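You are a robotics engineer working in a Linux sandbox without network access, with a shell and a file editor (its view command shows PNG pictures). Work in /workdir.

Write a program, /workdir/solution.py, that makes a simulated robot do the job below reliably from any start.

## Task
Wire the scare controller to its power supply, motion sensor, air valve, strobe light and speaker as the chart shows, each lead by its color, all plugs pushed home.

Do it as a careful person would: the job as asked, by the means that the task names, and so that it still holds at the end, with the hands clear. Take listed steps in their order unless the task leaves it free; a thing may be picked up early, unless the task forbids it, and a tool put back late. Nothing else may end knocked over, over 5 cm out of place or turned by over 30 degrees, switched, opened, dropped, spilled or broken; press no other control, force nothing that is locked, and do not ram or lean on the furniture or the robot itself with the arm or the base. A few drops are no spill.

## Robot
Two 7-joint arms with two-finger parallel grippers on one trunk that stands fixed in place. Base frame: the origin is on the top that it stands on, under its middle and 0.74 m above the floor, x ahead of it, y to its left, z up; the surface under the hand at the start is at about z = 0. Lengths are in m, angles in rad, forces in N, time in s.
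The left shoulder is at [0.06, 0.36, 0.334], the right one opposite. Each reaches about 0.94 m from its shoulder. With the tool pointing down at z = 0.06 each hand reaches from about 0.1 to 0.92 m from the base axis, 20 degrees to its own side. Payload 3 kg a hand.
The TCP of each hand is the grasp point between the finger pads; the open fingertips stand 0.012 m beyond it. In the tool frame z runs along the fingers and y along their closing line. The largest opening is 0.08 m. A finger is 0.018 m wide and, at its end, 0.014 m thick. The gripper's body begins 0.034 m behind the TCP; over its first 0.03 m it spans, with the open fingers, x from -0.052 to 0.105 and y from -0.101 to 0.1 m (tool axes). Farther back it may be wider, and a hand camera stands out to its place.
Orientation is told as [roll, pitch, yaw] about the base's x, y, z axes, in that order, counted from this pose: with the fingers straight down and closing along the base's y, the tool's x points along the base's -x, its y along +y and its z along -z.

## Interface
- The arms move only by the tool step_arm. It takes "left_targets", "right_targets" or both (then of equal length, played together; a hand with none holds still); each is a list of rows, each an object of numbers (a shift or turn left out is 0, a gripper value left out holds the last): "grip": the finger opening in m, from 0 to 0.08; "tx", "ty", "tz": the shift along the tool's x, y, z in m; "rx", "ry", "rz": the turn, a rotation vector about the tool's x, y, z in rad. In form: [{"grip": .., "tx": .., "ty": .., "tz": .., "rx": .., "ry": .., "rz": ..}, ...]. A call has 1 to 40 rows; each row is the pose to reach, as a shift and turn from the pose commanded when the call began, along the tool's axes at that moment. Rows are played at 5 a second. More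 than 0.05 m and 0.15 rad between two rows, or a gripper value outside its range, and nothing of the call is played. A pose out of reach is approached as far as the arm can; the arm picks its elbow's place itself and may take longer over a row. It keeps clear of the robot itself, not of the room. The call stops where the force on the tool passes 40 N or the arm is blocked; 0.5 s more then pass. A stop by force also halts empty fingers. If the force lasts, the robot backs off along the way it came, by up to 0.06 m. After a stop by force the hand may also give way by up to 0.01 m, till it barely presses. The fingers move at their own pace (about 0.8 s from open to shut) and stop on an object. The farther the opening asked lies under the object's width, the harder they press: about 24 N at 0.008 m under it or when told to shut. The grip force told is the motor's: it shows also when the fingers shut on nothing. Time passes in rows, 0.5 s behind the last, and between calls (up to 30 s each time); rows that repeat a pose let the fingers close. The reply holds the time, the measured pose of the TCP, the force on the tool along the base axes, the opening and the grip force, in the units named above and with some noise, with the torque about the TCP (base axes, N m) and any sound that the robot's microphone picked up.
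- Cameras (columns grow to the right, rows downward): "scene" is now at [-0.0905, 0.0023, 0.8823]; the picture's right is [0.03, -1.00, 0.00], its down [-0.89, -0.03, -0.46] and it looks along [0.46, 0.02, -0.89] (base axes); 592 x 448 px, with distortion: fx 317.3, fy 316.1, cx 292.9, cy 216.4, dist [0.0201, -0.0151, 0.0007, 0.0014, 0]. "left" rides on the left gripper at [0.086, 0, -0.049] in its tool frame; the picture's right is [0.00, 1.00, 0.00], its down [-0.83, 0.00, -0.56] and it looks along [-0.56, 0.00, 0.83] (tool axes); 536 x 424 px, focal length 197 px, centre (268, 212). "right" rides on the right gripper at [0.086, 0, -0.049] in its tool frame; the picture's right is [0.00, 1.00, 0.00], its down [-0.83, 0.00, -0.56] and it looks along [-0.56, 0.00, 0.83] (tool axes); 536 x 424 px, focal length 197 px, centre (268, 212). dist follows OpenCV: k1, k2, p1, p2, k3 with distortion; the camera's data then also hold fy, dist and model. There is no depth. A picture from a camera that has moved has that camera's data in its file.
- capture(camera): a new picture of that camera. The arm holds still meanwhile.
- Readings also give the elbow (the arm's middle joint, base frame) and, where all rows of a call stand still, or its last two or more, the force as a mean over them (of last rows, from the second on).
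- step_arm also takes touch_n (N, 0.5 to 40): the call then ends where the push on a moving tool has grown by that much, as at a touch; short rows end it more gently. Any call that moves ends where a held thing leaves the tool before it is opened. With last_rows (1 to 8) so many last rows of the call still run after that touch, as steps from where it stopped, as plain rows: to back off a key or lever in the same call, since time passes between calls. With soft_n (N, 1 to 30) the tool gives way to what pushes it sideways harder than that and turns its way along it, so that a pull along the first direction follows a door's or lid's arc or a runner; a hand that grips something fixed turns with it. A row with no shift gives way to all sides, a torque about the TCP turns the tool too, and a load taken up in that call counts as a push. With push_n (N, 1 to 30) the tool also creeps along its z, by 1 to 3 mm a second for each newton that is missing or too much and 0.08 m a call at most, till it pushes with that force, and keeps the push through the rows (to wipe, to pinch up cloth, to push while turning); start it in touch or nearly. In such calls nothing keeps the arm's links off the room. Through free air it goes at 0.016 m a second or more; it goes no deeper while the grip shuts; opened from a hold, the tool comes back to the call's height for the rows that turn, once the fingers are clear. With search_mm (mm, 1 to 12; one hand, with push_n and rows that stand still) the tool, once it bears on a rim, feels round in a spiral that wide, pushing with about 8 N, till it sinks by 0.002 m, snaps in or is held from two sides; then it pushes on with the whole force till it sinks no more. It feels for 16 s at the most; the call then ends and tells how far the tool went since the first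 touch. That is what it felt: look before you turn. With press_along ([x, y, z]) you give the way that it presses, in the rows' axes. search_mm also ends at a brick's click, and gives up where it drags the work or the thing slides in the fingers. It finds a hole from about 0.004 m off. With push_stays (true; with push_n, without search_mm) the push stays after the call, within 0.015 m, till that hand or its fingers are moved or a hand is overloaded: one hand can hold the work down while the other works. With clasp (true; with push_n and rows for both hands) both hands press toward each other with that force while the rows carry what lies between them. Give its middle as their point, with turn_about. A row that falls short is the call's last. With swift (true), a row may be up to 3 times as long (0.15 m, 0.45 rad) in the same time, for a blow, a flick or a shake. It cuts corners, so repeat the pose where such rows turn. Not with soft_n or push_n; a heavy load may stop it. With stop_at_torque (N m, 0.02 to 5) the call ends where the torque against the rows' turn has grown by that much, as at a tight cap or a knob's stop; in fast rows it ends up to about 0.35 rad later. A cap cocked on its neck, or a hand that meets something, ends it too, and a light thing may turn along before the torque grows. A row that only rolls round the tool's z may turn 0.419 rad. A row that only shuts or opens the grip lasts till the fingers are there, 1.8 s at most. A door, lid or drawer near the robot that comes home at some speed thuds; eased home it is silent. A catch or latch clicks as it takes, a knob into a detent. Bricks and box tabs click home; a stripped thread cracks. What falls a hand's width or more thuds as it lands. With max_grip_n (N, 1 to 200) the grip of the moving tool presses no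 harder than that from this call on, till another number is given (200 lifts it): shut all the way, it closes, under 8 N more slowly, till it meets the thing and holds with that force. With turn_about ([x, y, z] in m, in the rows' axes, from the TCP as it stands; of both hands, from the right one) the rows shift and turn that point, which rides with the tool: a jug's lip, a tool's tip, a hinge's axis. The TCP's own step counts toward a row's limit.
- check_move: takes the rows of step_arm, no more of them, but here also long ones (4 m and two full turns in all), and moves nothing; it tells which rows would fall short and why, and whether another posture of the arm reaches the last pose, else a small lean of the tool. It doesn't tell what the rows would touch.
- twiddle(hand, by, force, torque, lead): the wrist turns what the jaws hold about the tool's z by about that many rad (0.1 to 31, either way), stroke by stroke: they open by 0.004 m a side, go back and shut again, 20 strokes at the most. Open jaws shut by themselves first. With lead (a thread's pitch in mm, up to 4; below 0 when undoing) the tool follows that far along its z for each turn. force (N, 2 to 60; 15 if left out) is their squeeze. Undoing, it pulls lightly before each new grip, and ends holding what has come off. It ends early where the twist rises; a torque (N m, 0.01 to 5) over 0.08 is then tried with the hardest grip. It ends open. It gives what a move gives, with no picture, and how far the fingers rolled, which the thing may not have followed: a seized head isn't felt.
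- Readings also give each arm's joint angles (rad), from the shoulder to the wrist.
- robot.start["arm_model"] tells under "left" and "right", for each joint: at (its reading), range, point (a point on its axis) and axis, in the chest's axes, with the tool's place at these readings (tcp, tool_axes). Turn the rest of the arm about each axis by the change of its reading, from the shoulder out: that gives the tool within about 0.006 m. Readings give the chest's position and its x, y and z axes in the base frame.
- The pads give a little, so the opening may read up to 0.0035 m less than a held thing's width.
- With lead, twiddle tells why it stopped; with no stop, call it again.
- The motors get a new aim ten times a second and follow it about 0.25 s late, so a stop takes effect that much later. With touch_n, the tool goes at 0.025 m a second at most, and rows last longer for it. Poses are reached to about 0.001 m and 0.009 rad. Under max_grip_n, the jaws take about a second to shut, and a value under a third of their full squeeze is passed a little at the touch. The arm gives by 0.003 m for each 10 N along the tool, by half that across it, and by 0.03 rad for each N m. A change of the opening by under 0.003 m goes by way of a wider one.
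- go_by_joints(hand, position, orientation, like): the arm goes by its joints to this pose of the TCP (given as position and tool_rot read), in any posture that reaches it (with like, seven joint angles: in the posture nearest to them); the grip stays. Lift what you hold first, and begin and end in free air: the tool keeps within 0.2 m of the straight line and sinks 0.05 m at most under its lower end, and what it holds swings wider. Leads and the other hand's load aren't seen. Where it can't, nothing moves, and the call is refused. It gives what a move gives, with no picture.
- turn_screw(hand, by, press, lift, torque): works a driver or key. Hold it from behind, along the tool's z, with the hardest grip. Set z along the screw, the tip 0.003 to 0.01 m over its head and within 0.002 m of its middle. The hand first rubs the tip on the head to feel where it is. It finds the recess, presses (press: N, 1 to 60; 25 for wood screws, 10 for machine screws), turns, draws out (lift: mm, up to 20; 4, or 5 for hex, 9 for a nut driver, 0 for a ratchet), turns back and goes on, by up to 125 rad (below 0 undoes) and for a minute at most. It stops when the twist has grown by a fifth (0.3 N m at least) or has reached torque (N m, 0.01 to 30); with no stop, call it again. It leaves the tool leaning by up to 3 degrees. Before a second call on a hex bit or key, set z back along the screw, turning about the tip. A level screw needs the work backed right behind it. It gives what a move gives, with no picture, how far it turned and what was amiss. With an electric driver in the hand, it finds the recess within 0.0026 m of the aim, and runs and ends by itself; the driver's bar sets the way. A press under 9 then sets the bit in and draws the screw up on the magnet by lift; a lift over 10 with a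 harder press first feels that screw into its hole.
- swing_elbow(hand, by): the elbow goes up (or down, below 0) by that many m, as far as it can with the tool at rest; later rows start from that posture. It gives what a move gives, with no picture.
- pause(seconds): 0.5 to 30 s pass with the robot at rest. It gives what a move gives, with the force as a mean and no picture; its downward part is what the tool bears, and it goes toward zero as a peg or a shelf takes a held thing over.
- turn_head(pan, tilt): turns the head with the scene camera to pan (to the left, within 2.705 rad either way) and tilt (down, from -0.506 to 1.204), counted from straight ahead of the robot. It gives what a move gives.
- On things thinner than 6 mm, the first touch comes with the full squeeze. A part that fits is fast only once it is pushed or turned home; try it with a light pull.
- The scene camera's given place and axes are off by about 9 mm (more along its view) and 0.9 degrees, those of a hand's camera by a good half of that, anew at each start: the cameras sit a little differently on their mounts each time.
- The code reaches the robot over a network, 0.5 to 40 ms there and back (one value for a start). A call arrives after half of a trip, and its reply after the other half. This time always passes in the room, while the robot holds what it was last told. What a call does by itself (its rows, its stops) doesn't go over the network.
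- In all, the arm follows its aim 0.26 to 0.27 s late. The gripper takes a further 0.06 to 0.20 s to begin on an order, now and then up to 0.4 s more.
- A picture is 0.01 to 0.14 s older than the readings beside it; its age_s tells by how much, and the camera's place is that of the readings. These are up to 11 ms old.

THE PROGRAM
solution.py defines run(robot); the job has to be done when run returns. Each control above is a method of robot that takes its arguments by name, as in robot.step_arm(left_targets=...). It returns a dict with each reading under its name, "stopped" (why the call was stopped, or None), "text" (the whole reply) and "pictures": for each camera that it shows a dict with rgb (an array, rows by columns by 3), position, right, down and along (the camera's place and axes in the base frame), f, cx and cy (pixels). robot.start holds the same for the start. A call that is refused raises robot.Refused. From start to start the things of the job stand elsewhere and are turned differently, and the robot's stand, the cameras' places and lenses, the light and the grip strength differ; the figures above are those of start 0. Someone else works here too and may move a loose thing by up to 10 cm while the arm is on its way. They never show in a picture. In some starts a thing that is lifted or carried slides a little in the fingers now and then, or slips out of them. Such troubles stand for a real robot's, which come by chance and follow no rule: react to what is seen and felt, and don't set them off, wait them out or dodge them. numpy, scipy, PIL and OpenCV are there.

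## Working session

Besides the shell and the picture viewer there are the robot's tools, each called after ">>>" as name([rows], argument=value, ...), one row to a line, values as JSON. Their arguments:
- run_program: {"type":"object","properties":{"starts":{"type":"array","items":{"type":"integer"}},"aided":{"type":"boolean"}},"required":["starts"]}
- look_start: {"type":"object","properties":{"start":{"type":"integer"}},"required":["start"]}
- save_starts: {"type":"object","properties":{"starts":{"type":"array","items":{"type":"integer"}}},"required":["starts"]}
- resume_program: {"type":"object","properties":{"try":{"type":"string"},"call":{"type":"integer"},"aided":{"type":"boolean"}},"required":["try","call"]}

Start 0 reads:
clock: 0.0
left_position: [0.5695, 0.2786, 0.296]
left_tool_rot: [0.0, 0.0, 0.0]
left_ft_force: [0.3, 0.0, -0.2]
left_torque: [0.0, -0.01, -0.01]
left_gripper_width: 0.0799
left_grasp_force: 0.1
left_joint angles: [0.08, -0.054, 0.077, 2.231, 0.005, 0.965, 0.155]
left_elbow: [0.1255, 0.3487, 0.6505]
right_position: [0.6235, -0.2448, 0.2769]
right_tool_rot: [0.0, 0.0, 0.0]
right_ft_force: [1.1, 0.0, 0.1]
right_torque: [0.01, 0.0, 0.0]
right_gripper_width: 0.0802
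right_grasp_force: 0.1
right_joint angles: [0.098, 0.138, 0.106, 2.042, -0.017, 0.962, 0.215]
right_elbow: [0.1797, -0.3396, 0.6366]
chest position: [-0.0001, -0.0001, 0.334]
chest axes: [[1.0, 0.0, 0.0], [0.0, 1.0, 0.0], [0.0, 0.0, 1.0]]
head pan, tilt: [0.033, 1.093]
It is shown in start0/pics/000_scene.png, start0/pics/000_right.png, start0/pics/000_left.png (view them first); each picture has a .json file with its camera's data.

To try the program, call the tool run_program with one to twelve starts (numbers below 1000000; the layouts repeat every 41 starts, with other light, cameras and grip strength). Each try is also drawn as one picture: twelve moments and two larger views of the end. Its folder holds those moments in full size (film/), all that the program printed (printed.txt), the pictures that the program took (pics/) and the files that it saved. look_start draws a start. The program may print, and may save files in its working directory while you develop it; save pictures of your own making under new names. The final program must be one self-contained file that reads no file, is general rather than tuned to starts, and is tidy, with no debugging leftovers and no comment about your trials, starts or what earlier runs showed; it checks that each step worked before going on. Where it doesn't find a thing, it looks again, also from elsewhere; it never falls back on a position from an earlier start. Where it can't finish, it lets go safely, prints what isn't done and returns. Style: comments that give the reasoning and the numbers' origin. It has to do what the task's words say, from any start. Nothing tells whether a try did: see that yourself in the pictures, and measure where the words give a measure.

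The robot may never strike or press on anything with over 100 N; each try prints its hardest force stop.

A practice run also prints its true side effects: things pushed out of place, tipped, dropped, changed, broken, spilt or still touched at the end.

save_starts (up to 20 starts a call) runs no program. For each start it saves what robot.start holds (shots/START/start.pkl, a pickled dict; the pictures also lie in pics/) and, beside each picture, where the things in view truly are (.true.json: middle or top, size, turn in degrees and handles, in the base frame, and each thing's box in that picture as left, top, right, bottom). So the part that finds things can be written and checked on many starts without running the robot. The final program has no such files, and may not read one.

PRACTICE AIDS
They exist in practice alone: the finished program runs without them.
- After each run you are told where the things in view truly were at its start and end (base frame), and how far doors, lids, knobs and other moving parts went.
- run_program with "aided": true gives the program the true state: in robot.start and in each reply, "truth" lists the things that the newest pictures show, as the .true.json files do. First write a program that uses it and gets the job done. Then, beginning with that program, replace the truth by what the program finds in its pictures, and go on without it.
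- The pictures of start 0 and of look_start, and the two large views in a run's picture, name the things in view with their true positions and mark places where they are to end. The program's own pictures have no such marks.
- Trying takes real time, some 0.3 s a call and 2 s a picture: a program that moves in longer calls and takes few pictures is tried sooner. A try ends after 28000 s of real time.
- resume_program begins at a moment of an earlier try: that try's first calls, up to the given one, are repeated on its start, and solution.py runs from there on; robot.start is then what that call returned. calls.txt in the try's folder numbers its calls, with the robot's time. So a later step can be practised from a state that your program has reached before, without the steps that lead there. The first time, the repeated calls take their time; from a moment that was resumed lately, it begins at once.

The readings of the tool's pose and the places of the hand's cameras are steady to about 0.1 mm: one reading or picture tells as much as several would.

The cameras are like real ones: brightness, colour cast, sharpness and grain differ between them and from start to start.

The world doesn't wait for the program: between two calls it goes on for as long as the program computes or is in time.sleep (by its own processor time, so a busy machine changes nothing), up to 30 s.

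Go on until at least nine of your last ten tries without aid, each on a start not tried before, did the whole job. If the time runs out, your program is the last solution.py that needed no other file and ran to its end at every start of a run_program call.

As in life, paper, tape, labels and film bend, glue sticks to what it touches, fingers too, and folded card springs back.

```bash
cd /workdir; ls -laR . | head -50; for f in start0/pics/*.json; do echo $f; cat $f; echo; done; nproc; free -g; python3 -c "import cv2, scipy, numpy; print(cv2.__version__, scipy.__version__, numpy.__version__)"
```

```text
.:
total 16
drwxr-xr-x  4 agent agent 4096 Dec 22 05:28 .
drwxr-xr-x 22 root  root  4096 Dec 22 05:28 ..
drwxr-xr-x  2 agent agent 4096 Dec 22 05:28 pics
drwxr-xr-x  3 agent agent 4096 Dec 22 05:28 start0

./pics:
total 8
drwxr-xr-x 2 agent agent 4096 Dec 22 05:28 .
drwxr-xr-x 4 agent agent 4096 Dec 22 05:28 ..

./start0:
total 12
drwxr-xr-x 3 agent agent 4096 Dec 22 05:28 .
drwxr-xr-x 4 agent agent 4096 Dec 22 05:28 ..
drwxr-xr-x 2 agent agent 4096 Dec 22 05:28 pics

./start0/pics:
total 888
drwxr-xr-x 2 agent agent   4096 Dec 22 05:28 .
drwxr-xr-x 3 agent agent   4096 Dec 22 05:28 ..
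-rw-r--r-- 1 agent agent    196 Jan  1  1970 000_left.json
-rw-r--r-- 1 agent agent 278724 Jan  1  1970 000_left.png
-rw-r--r-- 1 agent agent    196 Jan  1  1970 000_right.json
-rw-r--r-- 1 agent agent 259698 Jan  1  1970 000_right.png
-rw-r--r-- 1 agent agent    277 Jan  1  1970 000_scene.json
-rw-r--r-- 1 agent agent 343997 Jan  1  1970 000_scene.png
start0/pics/000_left.json
{"position": [0.4836, 0.2786, 0.3449], "right": [-0.0005, 1.0, -0.0011], "down": [0.8261, 0.001, 0.5635], "along": [0.5635, -0.0006, -0.8261], "f": 197.1, "cx": 268.0, "cy": 212.0, "age_s": 0.026}
start0/pics/000_right.json
{"position": [0.5373, -0.2443, 0.326], "right": [0.0001, 1.0, -0.0009], "down": [0.8259, 0.0005, 0.5638], "along": [0.5638, -0.0009, -0.8259], "f": 197.1, "cx": 268.0, "cy": 212.0, "age_s": 0.035}
start0/pics/000_scene.json
{"position": [-0.0905, 0.0023, 0.8823], "right": [0.0328, -0.9995, 0.0], "down": [-0.8871, -0.0291, -0.4606], "along": [0.4604, 0.0151, -0.8876], "f": 317.3, "cx": 292.9, "cy": 216.4, "fy": 316.1, "dist": [0.0201, -0.0151, 0.0007, 0.0014, 0], "model": "radial", "age_s": 0.026}
2
               total        used        free      shared  buff/cache   available
Mem:               3           0           3           0           0           3
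Swap:              0           0           0
4.12.0 1.16.1 2.3.5
```

View /workdir/start0/pics/000_scene.png

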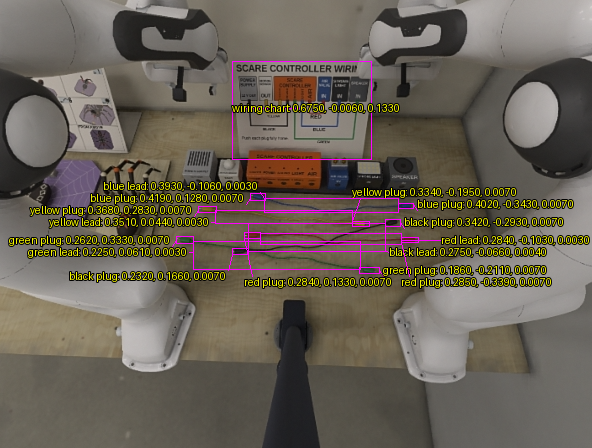

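View /workdir/start0/pics/000_right.png

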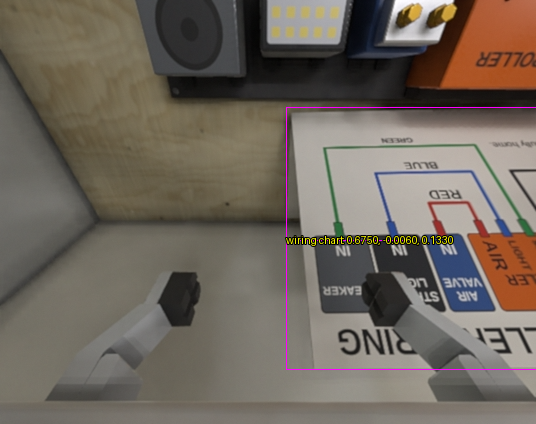

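View /workdir/start0/pics/000_left.png

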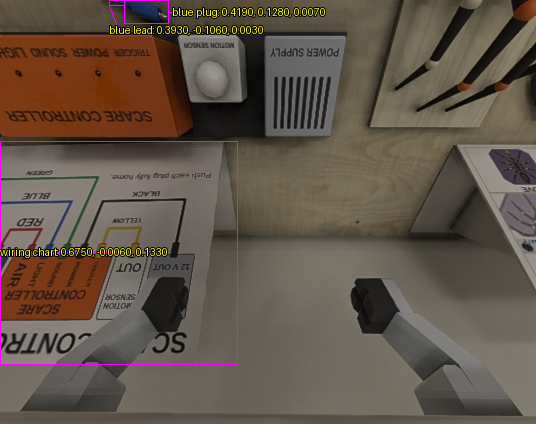

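>>> save_starts(starts=[0,1,2,3,4,5,6,7,8,9,10,11,12,13,14,15,16,17,18,19])

```text
shots/0: start.pkl, pics/000_scene.true.json, pics/000_right.true.json, pics/000_left.true.json
shots/1: start.pkl, pics/000_scene.true.json, pics/000_right.true.json, pics/000_left.true.json
shots/2: start.pkl, pics/000_scene.true.json, pics/000_right.true.json, pics/000_left.true.json
shots/3: start.pkl, pics/000_scene.true.json, pics/000_right.true.json, pics/000_left.true.json
shots/4: start.pkl, pics/000_scene.true.json, pics/000_right.true.json, pics/000_left.true.json
shots/5: start.pkl, pics/000_scene.true.json, pics/000_right.true.json, pics/000_left.true.json
shots/6: start.pkl, pics/000_scene.true.json, pics/000_right.true.json, pics/000_left.true.json
shots/7: start.pkl, pics/000_scene.true.json, pics/000_right.true.json, pics/000_left.true.json
shots/8: start.pkl, pics/000_scene.true.json, pics/000_right.true.json, pics/000_left.true.json
shots/9: start.pkl, pics/000_scene.true.json, pics/000_right.true.json, pics/000_left.true.json
shots/10: start.pkl, pics/000_scene.true.json, pics/000_right.true.json, pics/000_left.true.json
shots/11: start.pkl, pics/000_scene.true.json, pics/000_right.true.json, pics/000_left.true.json
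shots/12: start.pkl, pics/000_scene.true.json, pics/000_right.true.json, pics/000_left.true.json
shots/13: start.pkl, pics/000_scene.true.json, pics/000_right.true.json, pics/000_left.true.json
shots/14: start.pkl, pics/000_scene.true.json, pics/000_right.true.json, pics/000_left.true.json
shots/15: start.pkl, pics/000_scene.true.json, pics/000_right.true.json, pics/000_left.true.json
shots/16: start.pkl, pics/000_scene.true.json, pics/000_right.true.json, pics/000_left.true.json
shots/17: start.pkl, pics/000_scene.true.json, pics/000_right.true.json, pics/000_left.true.json
shots/18: start.pkl, pics/000_scene.true.json, pics/000_right.true.json, pics/000_left.true.json
shots/19: start.pkl, pics/000_scene.true.json, pics/000_right.true.json, pics/000_left.true.json
```

>>> look_start(start=1)

```text
clock: 0.0
left_position: [0.519, 0.2099, 0.2794]
left_tool_rot: [0.0, 0.0, 0.0]
left_ft_force: [-1.1, -0.1, 0.7]
left_torque: [-0.01, 0.03, -0.02]
left_gripper_width: 0.0799
left_grasp_force: 0.0
left_joint angles: [0.215, -0.129, 0.099, 2.363, 0.016, 0.908, 0.304]
left_elbow: [0.0956, 0.3411, 0.6562]
right_position: [0.5604, -0.2542, 0.345]
right_tool_rot: [0.0, 0.0, 0.0]
right_ft_force: [0.4, 0.0, 0.3]
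right_torque: [-0.03, -0.02, 0.0]
right_gripper_width: 0.0801
right_grasp_force: 0.1
right_joint angles: [0.105, -0.117, 0.101, 2.171, 0.014, 1.087, 0.199]
right_elbow: [0.1029, -0.3466, 0.6579]
chest position: [-0.0, -0.0001, 0.334]
chest axes: [[1.0, 0.0, 0.0], [0.0, 1.0, 0.0], [0.0, 0.0, 1.0]]
head pan, tilt: [0.099, 1.093]
pictures: runs/002_start1/pics/000_scene.png, runs/002_start1/pics/000_right.png, runs/002_start1/pics/000_left.png
```

```bash
cd /workdir; ls -R shots/0 runs; cat shots/0/pics/000_scene.true.json; echo; python3 -c "
import pickle
s=pickle.load(open('shots/0/start.pkl','rb'))
for k,v in s.items():
    if k=='pictures':
        for c,p in v.items(): print(c,{a:(b.shape if a=='rgb' else b) for a,b in p.items()})
    else: print(repr(k),v)
"
```

```text
runs:
002_start1

runs/002_start1:
pics

runs/002_start1/pics:
000_left.json
000_left.png
000_right.json
000_right.png
000_scene.json
000_scene.png

shots/0:
pics
start.pkl

shots/0/pics:
000_left.json
000_left.png
000_left.true.json
000_right.json
000_right.png
000_right.true.json
000_scene.json
000_scene.png
000_scene.true.json
{"time_s": 0.0, "things": [{"name": "yellow lead", "centre": [0.351, 0.044, 0.003], "corners": [[0.366, 0.258, 0.007], [0.336, -0.17, 0.007], [0.336, -0.17, 0.007], [0.366, 0.258, 0.007]], "top_z": 0.007, "box": [215, 210, 352, 223]}, {"name": "yellow plug", "centre": [0.368, 0.283, 0.007], "size": [0.014, 0.014, 0.054], "yaw": 176.0, "tilt": 90, "foot_top_z": [0.0, 0.015], "box": [198, 206, 216, 212]}, {"name": "yellow plug", "centre": [0.334, -0.195, 0.007], "size": [0.014, 0.014, 0.054], "yaw": -3.0, "tilt": 90, "foot_top_z": [0.0, 0.015], "box": [352, 221, 369, 226]}, {"name": "black lead", "centre": [0.275, -0.066, 0.004], "corners": [[0.235, 0.143, 0.007], [0.235, 0.143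, 0.007], [0.337, -0.271, 0.007], [0.337, -0.271, 0.007]], "top_z": 0.007, "box": [248, 223, 385, 251]}, {"name": "black plug", "centre": [0.232, 0.166, 0.007], "size": [0.014, 0.014, 0.05], "yaw": -173.0, "tilt": 90, "foot_top_z": [0.0, 0.015], "box": [232, 248, 248, 254]}, {"name": "black plug", "centre": [0.342, -0.293, 0.007], "size": [0.014, 0.014, 0.05], "yaw": 15.0, "tilt": 90, "foot_top_z": [0.0, 0.015], "box": [385, 219, 400, 226]}, {"name": "green lead", "centre": [0.225, 0.061, 0.003], "corners": [[0.258, 0.309, 0.007], [0.19, -0.187, 0.007], [0.19, -0.187, 0.007], [0.258, 0.309, 0.007]], "top_z": 0.007, "box": [193, 241, 360, 269]}, {"name": "green plug", "centre": [0.262, 0.333, 0.007], "size": [0.014, 0.014, 0.054], "yaw": -8.0, "tilt": 90, "foot_top_z": [0.0, 0.015], "box": [176, 236, 193, 243]}, {"name": "green plug", "centre": [0.186, -0.211, 0.007], "size": [0.014, 0.014, 0.054], "yaw": 172.0, "tilt": 90, "foot_top_z": [0.0, 0.014], "box": [359, 267, 379, 273]}, {"name": "blue lead", "centre": [0.393, -0.106, 0.003], "corners": [[0.414, 0.106, 0.007], [0.4, -0.32, 0.007], [0.4, -0.32, 0.007], [0.414, 0.106, 0.007]], "top_z": 0.007, "box": [264, 198, 398, 212]}, {"name": "blue plug", "centre": [0.419, 0.128, 0.007], "size": [0.014, 0.014, 0.05], "yaw": -15.0, "tilt": 90, "foot_top_z": [0.0, 0.015], "box": [250, 193, 265, 200]}, {"name": "blue plug", "centre": [0.402, -0.343, 0.007], "size": [0.014, 0.014, 0.05], "yaw": 6.0, "tilt": 90, "foot_top_z": [0.0, 0.014], "box": [398, 203, 413, 208]}, {"name": "red lead", "centre": [0.284, -0.103, 0.003], "corners": [[0.285, 0.11, 0.007], [0.285, 0.11, 0.007], [0.285, -0.316, 0.007], [0.285, -0.316, 0.007]], "top_z": 0.007, "box": [260, 233, 401, 244]}, {"name": "red plug", "centre": [0.284, 0.133, 0.007], "size":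 [0.014, 0.014, 0.05], "yaw": 2.0, "tilt": 90, "foot_top_z": [0.0, 0.015], "box": [244, 232, 260, 238]}, {"name": "red plug", "centre": [0.285, -0.339, 0.007], "size": [0.014, 0.014, 0.05], "yaw": 0.0, "tilt": 90, "foot_top_z": [0.0, 0.015], "box": [401, 237, 418, 242]}, {"name": "wiring chart", "centre": [0.675, -0.006, 0.133], "size": [0.42, 0.193, 0.265], "yaw": -89.0, "tilt": 0, "foot_top_z": [0.0, 0.265], "box": [232, 61, 371, 159]}]}
'stopped' None
'text' clock: 0.0
left_position: [0.5695, 0.2786, 0.296]
left_tool_rot: [0.0, 0.0, 0.0]
left_ft_force: [0.3, 0.0, -0.2]
left_torque: [0.0, -0.01, -0.01]
left_gripper_width: 0.0799
left_grasp_force: 0.1
left_joint angles: [0.08, -0.054, 0.077, 2.231, 0.005, 0.965, 0.155]
left_elbow: [0.1255, 0.3487, 0.6505]
right_position: [0.6235, -0.2448, 0.2769]
right_tool_rot: [0.0, 0.0, 0.0]
right_ft_force: [1.1, 0.0, 0.1]
right_torque: [0.01, 0.0, 0.0]
right_gripper_width: 0.0802
right_grasp_force: 0.1
right_joint angles: [0.098, 0.138, 0.106, 2.042, -0.017, 0.962, 0.215]
right_elbow: [0.1797, -0.3396, 0.6366]
chest position: [-0.0001, -0.0001, 0.334]
chest axes: [[1.0, 0.0, 0.0], [0.0, 1.0, 0.0], [0.0, 0.0, 1.0]]
head pan, tilt: [0.033, 1.093]
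'clock' 0.0
'left_position' [0.5695, 0.2786, 0.296]
'left_tool_rot' [0.0, 0.0, 0.0]
'left_ft_force' [0.3, 0.0, -0.2]
'left_torque' [0.0, -0.01, -0.01]
'left_gripper_width' 0.0799
'left_grasp_force' 0.1
'left_joint angles' [0.08, -0.054, 0.077, 2.231, 0.005, 0.965, 0.155]
'left_elbow' [0.1255, 0.3487, 0.6505]
'right_position' [0.6235, -0.2448, 0.2769]
'right_tool_rot' [0.0, 0.0, 0.0]
'right_ft_force' [1.1, 0.0, 0.1]
'right_torque' [0.01, 0.0, 0.0]
'right_gripper_width' 0.0802
'right_grasp_force' 0.1
'right_joint angles' [0.098, 0.138, 0.106, 2.042, -0.017, 0.962, 0.215]
'right_elbow' [0.1797, -0.3396, 0.6366]
'chest position' [-0.0001, -0.0001, 0.334]
'chest axes' [[1.0, 0.0, 0.0], [0.0, 1.0, 0.0], [0.0, 0.0, 1.0]]
'head pan, tilt' [0.033, 1.093]
scene {'position': array([-0.0905,  0.0023,  0.8823]), 'right': array([ 0.0328, -0.9995,  0.    ]), 'down': array([-0.8871, -0.0291, -0.4606]), 'along': array([ 0.4604,  0.0151, -0.8876]), 'f': 317.3, 'cx': 292.9, 'cy': 216.4, 'fy': 316.1, 'dist': array([ 0.0201, -0.0151,  0.0007,  0.0014,  0.    ]), 'model': 'radial', 'age_s': 0.026, 'rgb': (448, 592, 3)}
right {'position': array([ 0.5373, -0.2443,  0.326 ]), 'right': array([ 1.e-04,  1.e+00, -9.e-04]), 'down': array([8.259e-01, 5.000e-04, 5.638e-01]), 'along': array([ 0.5638, -0.0009, -0.8259]), 'f': 197.1, 'cx': 268.0, 'cy': 212.0, 'age_s': 0.035, 'rgb': (424, 536, 3)}
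left {'position': array([0.4836, 0.2786, 0.3449]), 'right': array([-5.0e-04,  1.0e+00, -1.1e-03]), 'down': array([0.8261, 0.001 , 0.5635]), 'along': array([ 5.635e-01, -6.000e-04, -8.261e-01]), 'f': 197.1, 'cx': 268.0, 'cy': 212.0, 'age_s': 0.026, 'rgb': (424, 536, 3)}
'arm_model' {'left': {'at': [0.08081, -0.05411, 0.07697, 2.23053, 0.00506, 0.96499, 0.15499], 'range': [[-2.86234, 2.86234], [-1.72788, 1.72788], [-2.86234, 2.86234], [0.10472, 3.03687], [-2.86234, 2.86234], [-0.57596, 3.12414], [-3.64774, 2.07694]], 'point': [[0.06, 0.36, 0.0], [0.06, 0.36, 0.0], [0.043, 0.3614, 0.3156], [0.1243, 0.3484, 0.32], [0.4826, 0.2921, 0.1691], [0.4826, 0.2921, 0.1691], [0.5695, 0.2785, 0.0621]], 'axis': [[0.0, 0.0, -1.0], [0.0808, 0.9967, 0.0], [0.0538, -0.0044, -0.9985], [0.1571, 0.9876, 0.0042], [-0.8122, 0.1268, 0.5695], [0.1543, 0.988, 0.0001], [0.0, -0.0001, 1.0]], 'slides': [False, False, False, False, False, False, False], 'tcp': [0.5695, 0.2785, -0.0379], 'tool_axes': [[-1.0, 0.0, 0.0], [0.0, 1.0, 0.0001], [0.0, 0.0001, -1.0]]}, 'right': {'at': [0.09791, 0.13771, 0.10664, 2.04273, -0.0178, 0.96185, 0.2138], 'range': [[-2.86234, 2.86234], [-1.72788, 1.72788], [-2.86234, 2.86234], [0.10472, 3.03687], [-2.86234, 2.86234], [-0.57596, 3.12414], [-3.64774, 2.07694]], 'point': [[0.06, -0.36, 0.0], [0.06, -0.36, 0.0], [0.1032, -0.3558, 0.313], [0.1832, -0.3391, 0.3018], [0.5374, -0.2637, 0.1498], [0.5374, -0.2637, 0.1498], [0.6234, -0.245, 0.0428]], 'axis': [[0.0, 0.0, 1.0], [-0.0977, 0.9952, 0.0], [0.1366, 0.0134, 0.9905], [-0.2022, 0.9792, 0.0146], [0.8016, 0.1741, -0.5719], [-0.2122, 0.9772, 0.0], [0.0, 0.0001, -1.0]], 'slides': [False, False, False, False, False, False, False], 'tcp': [0.6234, -0.245, -0.0572], 'tool_axes': [[-1.0, 0.0001, 0.0], [0.0001, 1.0, 0.0001], [0.0,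 0.0001, -1.0]]}}
```

```bash
cd /workdir; mkdir -p tmp; python3 -c "
import pickle,cv2,numpy as np
ims=[]
for i in range(20):
    s=pickle.load(open(f'shots/{i}/start.pkl','rb'))
    im=s['pictures']['scene']['rgb'][:,:,::-1]
    print(i,im.shape)
    ims.append(im)
cv2.imwrite('tmp/s0.png',cv2.resize(ims[0][40:320,130:470],None,fx=4,fy=4,interpolation=cv2.INTER_CUBIC))
ims=[cv2.resize(x,(592,448)) for x in ims]
cv2.imwrite('tmp/m0.png',np.vstack([np.hstack(ims[r*3:r*3+3]) for r in range(3)]))
cv2.imwrite('tmp/m1.png',np.vstack([np.hstack(ims[9+r*3:9+r*3+3]) for r in range(3)]))
"
```

```text
0 (448, 592, 3)
1 (448, 592, 3)
2 (448, 592, 3)
3 (448, 592, 3)
4 (448, 592, 3)
5 (448, 592, 3)
6 (448, 592, 3)
7 (448, 592, 3)
8 (448, 592, 3)
9 (448, 592, 3)
10 (448, 592, 3)
11 (448, 592, 3)
12 (448, 592, 3)
13 (448, 592, 3)
14 (448, 592, 3)
15 (448, 592, 3)
16 (448, 592, 3)
17 (448, 592, 3)
18 (448, 592, 3)
19 (448, 592, 3)
```

View /workdir/tmp/s0.png

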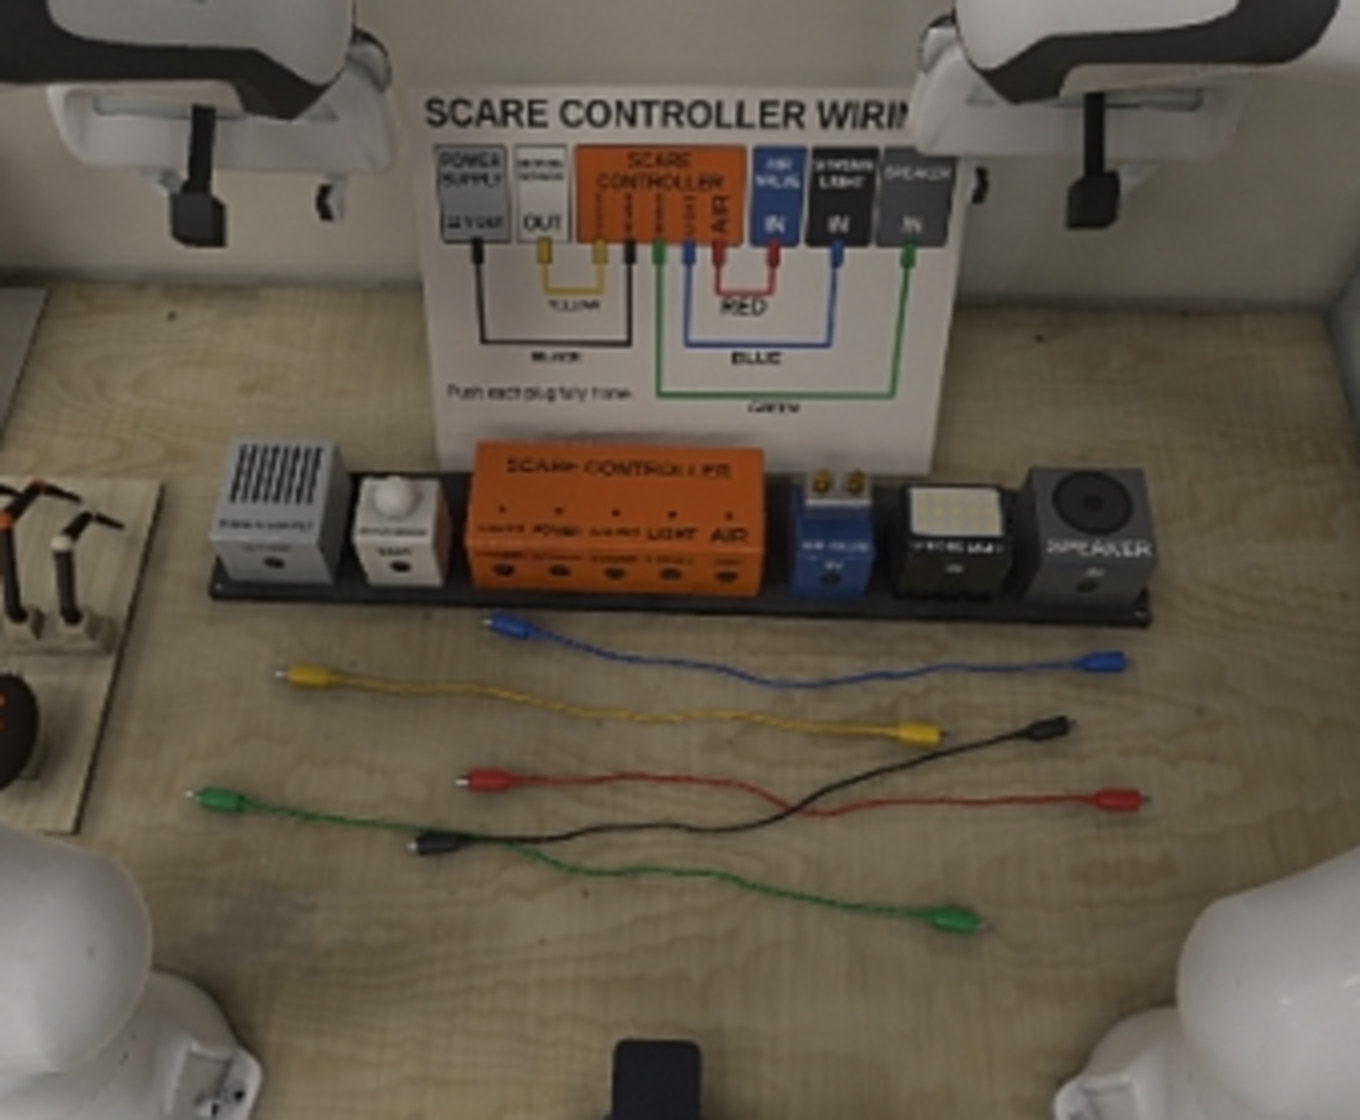

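View /workdir/tmp/m0.png

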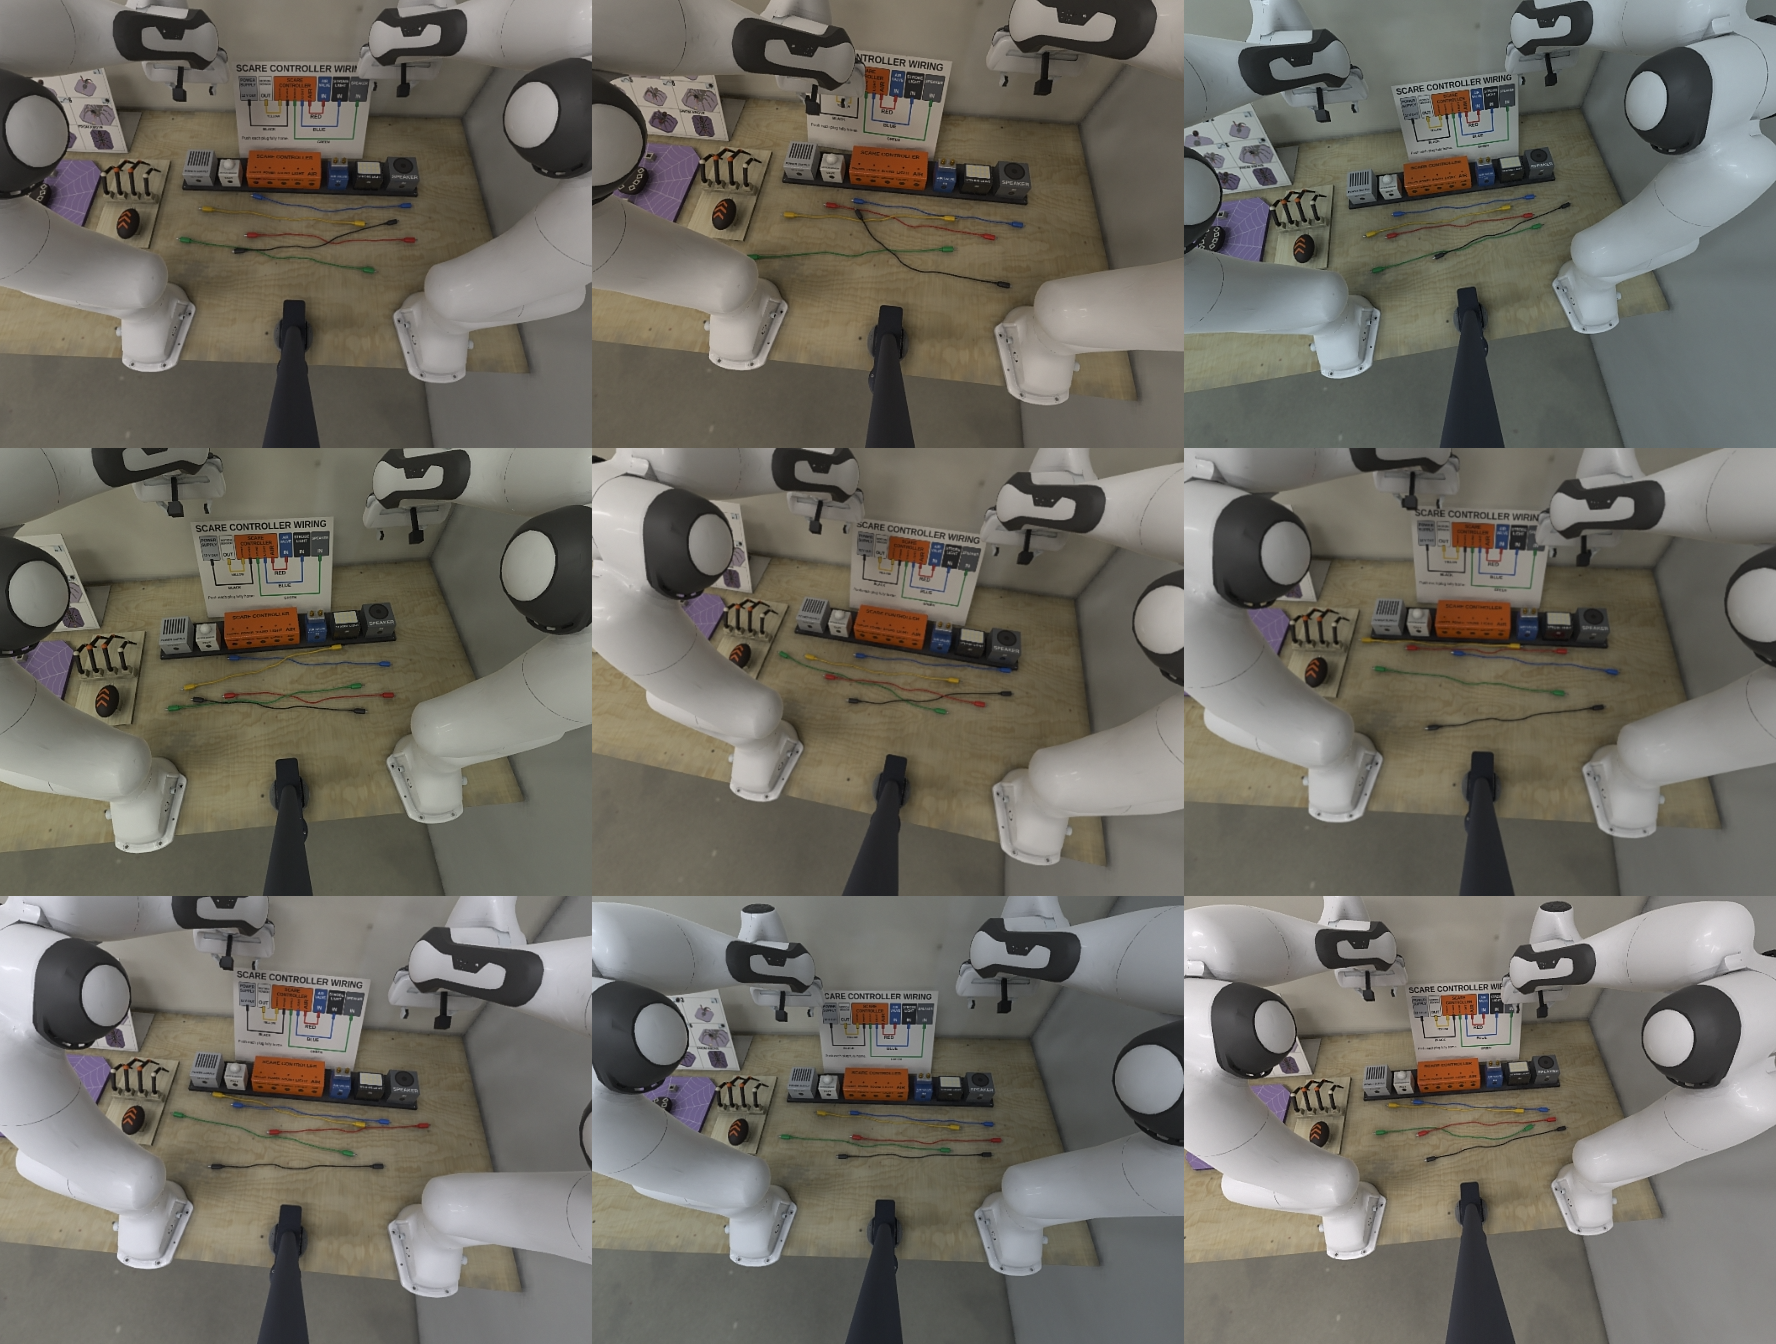

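>>> save_starts(starts=[20,21,22,23,24,25,26,27,28,29,30,31,32,33,34,35,36,37,38,39])

```text
shots/20: start.pkl, pics/000_scene.true.json, pics/000_right.true.json, pics/000_left.true.json
shots/21: start.pkl, pics/000_scene.true.json, pics/000_right.true.json, pics/000_left.true.json
shots/22: start.pkl, pics/000_scene.true.json, pics/000_right.true.json, pics/000_left.true.json
shots/23: start.pkl, pics/000_scene.true.json, pics/000_right.true.json, pics/000_left.true.json
shots/24: start.pkl, pics/000_scene.true.json, pics/000_right.true.json, pics/000_left.true.json
shots/25: start.pkl, pics/000_scene.true.json, pics/000_right.true.json, pics/000_left.true.json
shots/26: start.pkl, pics/000_scene.true.json, pics/000_right.true.json, pics/000_left.true.json
shots/27: start.pkl, pics/000_scene.true.json, pics/000_right.true.json, pics/000_left.true.json
shots/28: start.pkl, pics/000_scene.true.json, pics/000_right.true.json, pics/000_left.true.json
shots/29: start.pkl, pics/000_scene.true.json, pics/000_right.true.json, pics/000_left.true.json
shots/30: start.pkl, pics/000_scene.true.json, pics/000_right.true.json, pics/000_left.true.json
shots/31: start.pkl, pics/000_scene.true.json, pics/000_right.true.json, pics/000_left.true.json
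shots/32: start.pkl, pics/000_scene.true.json, pics/000_right.true.json, pics/000_left.true.json
shots/33: start.pkl, pics/000_scene.true.json, pics/000_right.true.json, pics/000_left.true.json
shots/34: start.pkl, pics/000_scene.true.json, pics/000_right.true.json, pics/000_left.true.json
shots/35: start.pkl, pics/000_scene.true.json, pics/000_right.true.json, pics/000_left.true.json
shots/36: start.pkl, pics/000_scene.true.json, pics/000_right.true.json, pics/000_left.true.json
shots/37: start.pkl, pics/000_scene.true.json, pics/000_right.true.json, pics/000_left.true.json
shots/38: start.pkl, pics/000_scene.true.json, pics/000_right.true.json, pics/000_left.true.json
shots/39: start.pkl, pics/000_scene.true.json, pics/000_right.true.json, pics/000_left.true.json
```

```bash
cd /workdir; cat > tmp/common.py <<'E'
import pickle,cv2,numpy as np,json
def load(i):
    s=pickle.load(open(f'/workdir/shots/{i}/start.pkl','rb'))
    t=json.load(open(f'/workdir/shots/{i}/pics/000_scene.true.json'))
    return s,t['things']
def proj(c,P):
    P=np.asarray(P,float)-np.asarray(c['position'])
    x=P@np.asarray(c['right']);y=P@np.asarray(c['down']);z=P@np.asarray(c['along'])
    x=x/z;y=y/z
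    if 'dist' in c:
        k1,k2,p1,p2,k3=c['dist'];r=x*x+y*y
        g=1+k1*r+k2*r*r+k3*r**3
        x,y=x*g+2*p1*x*y+p2*(r+2*x*x),y*g+p1*(r+2*y*y)+2*p2*x*y
    return np.stack([c['f']*x+c['cx'],c.get('fy',c['f'])*y+c['cy']],-1)
def ortho(c,x0=0.05,x1=0.8,y0=-0.5,y1=0.5,res=0.001,z=0.007):
    X,Y=np.meshgrid(np.arange(x1,x0,-res),np.arange(y1,y0,-res),indexing='ij')
    uv=proj(c,np.stack([X,Y,X*0+z],-1)).astype(np.float32)
    return cv2.remap(c['rgb'][:,:,::-1],uv[...,0],uv[...,1],cv2.INTER_CUBIC)
E
cd tmp; python3 -c "
from common import *
for k in range(3):
  ims=[]
  for i in range(k*12,min(40,k*12+12)):
    try: s,t=load(i)
    except Exception as e: print(e); continue
    im=ortho(s['pictures']['scene'],0.1,0.95,-0.5,0.5,0.0018)
    cv2.putText(im,str(i),(5,20),0,0.7,(0,255,255),2)
    ims.append(im)
  while len(ims)<12: ims.append(ims[0]*0)
  cv2.imwrite(f'm{k}.png',np.vstack([np.hstack(ims[r*3:r*3+3]) for r in range(4)]))
"
```

```text
(no output)
```

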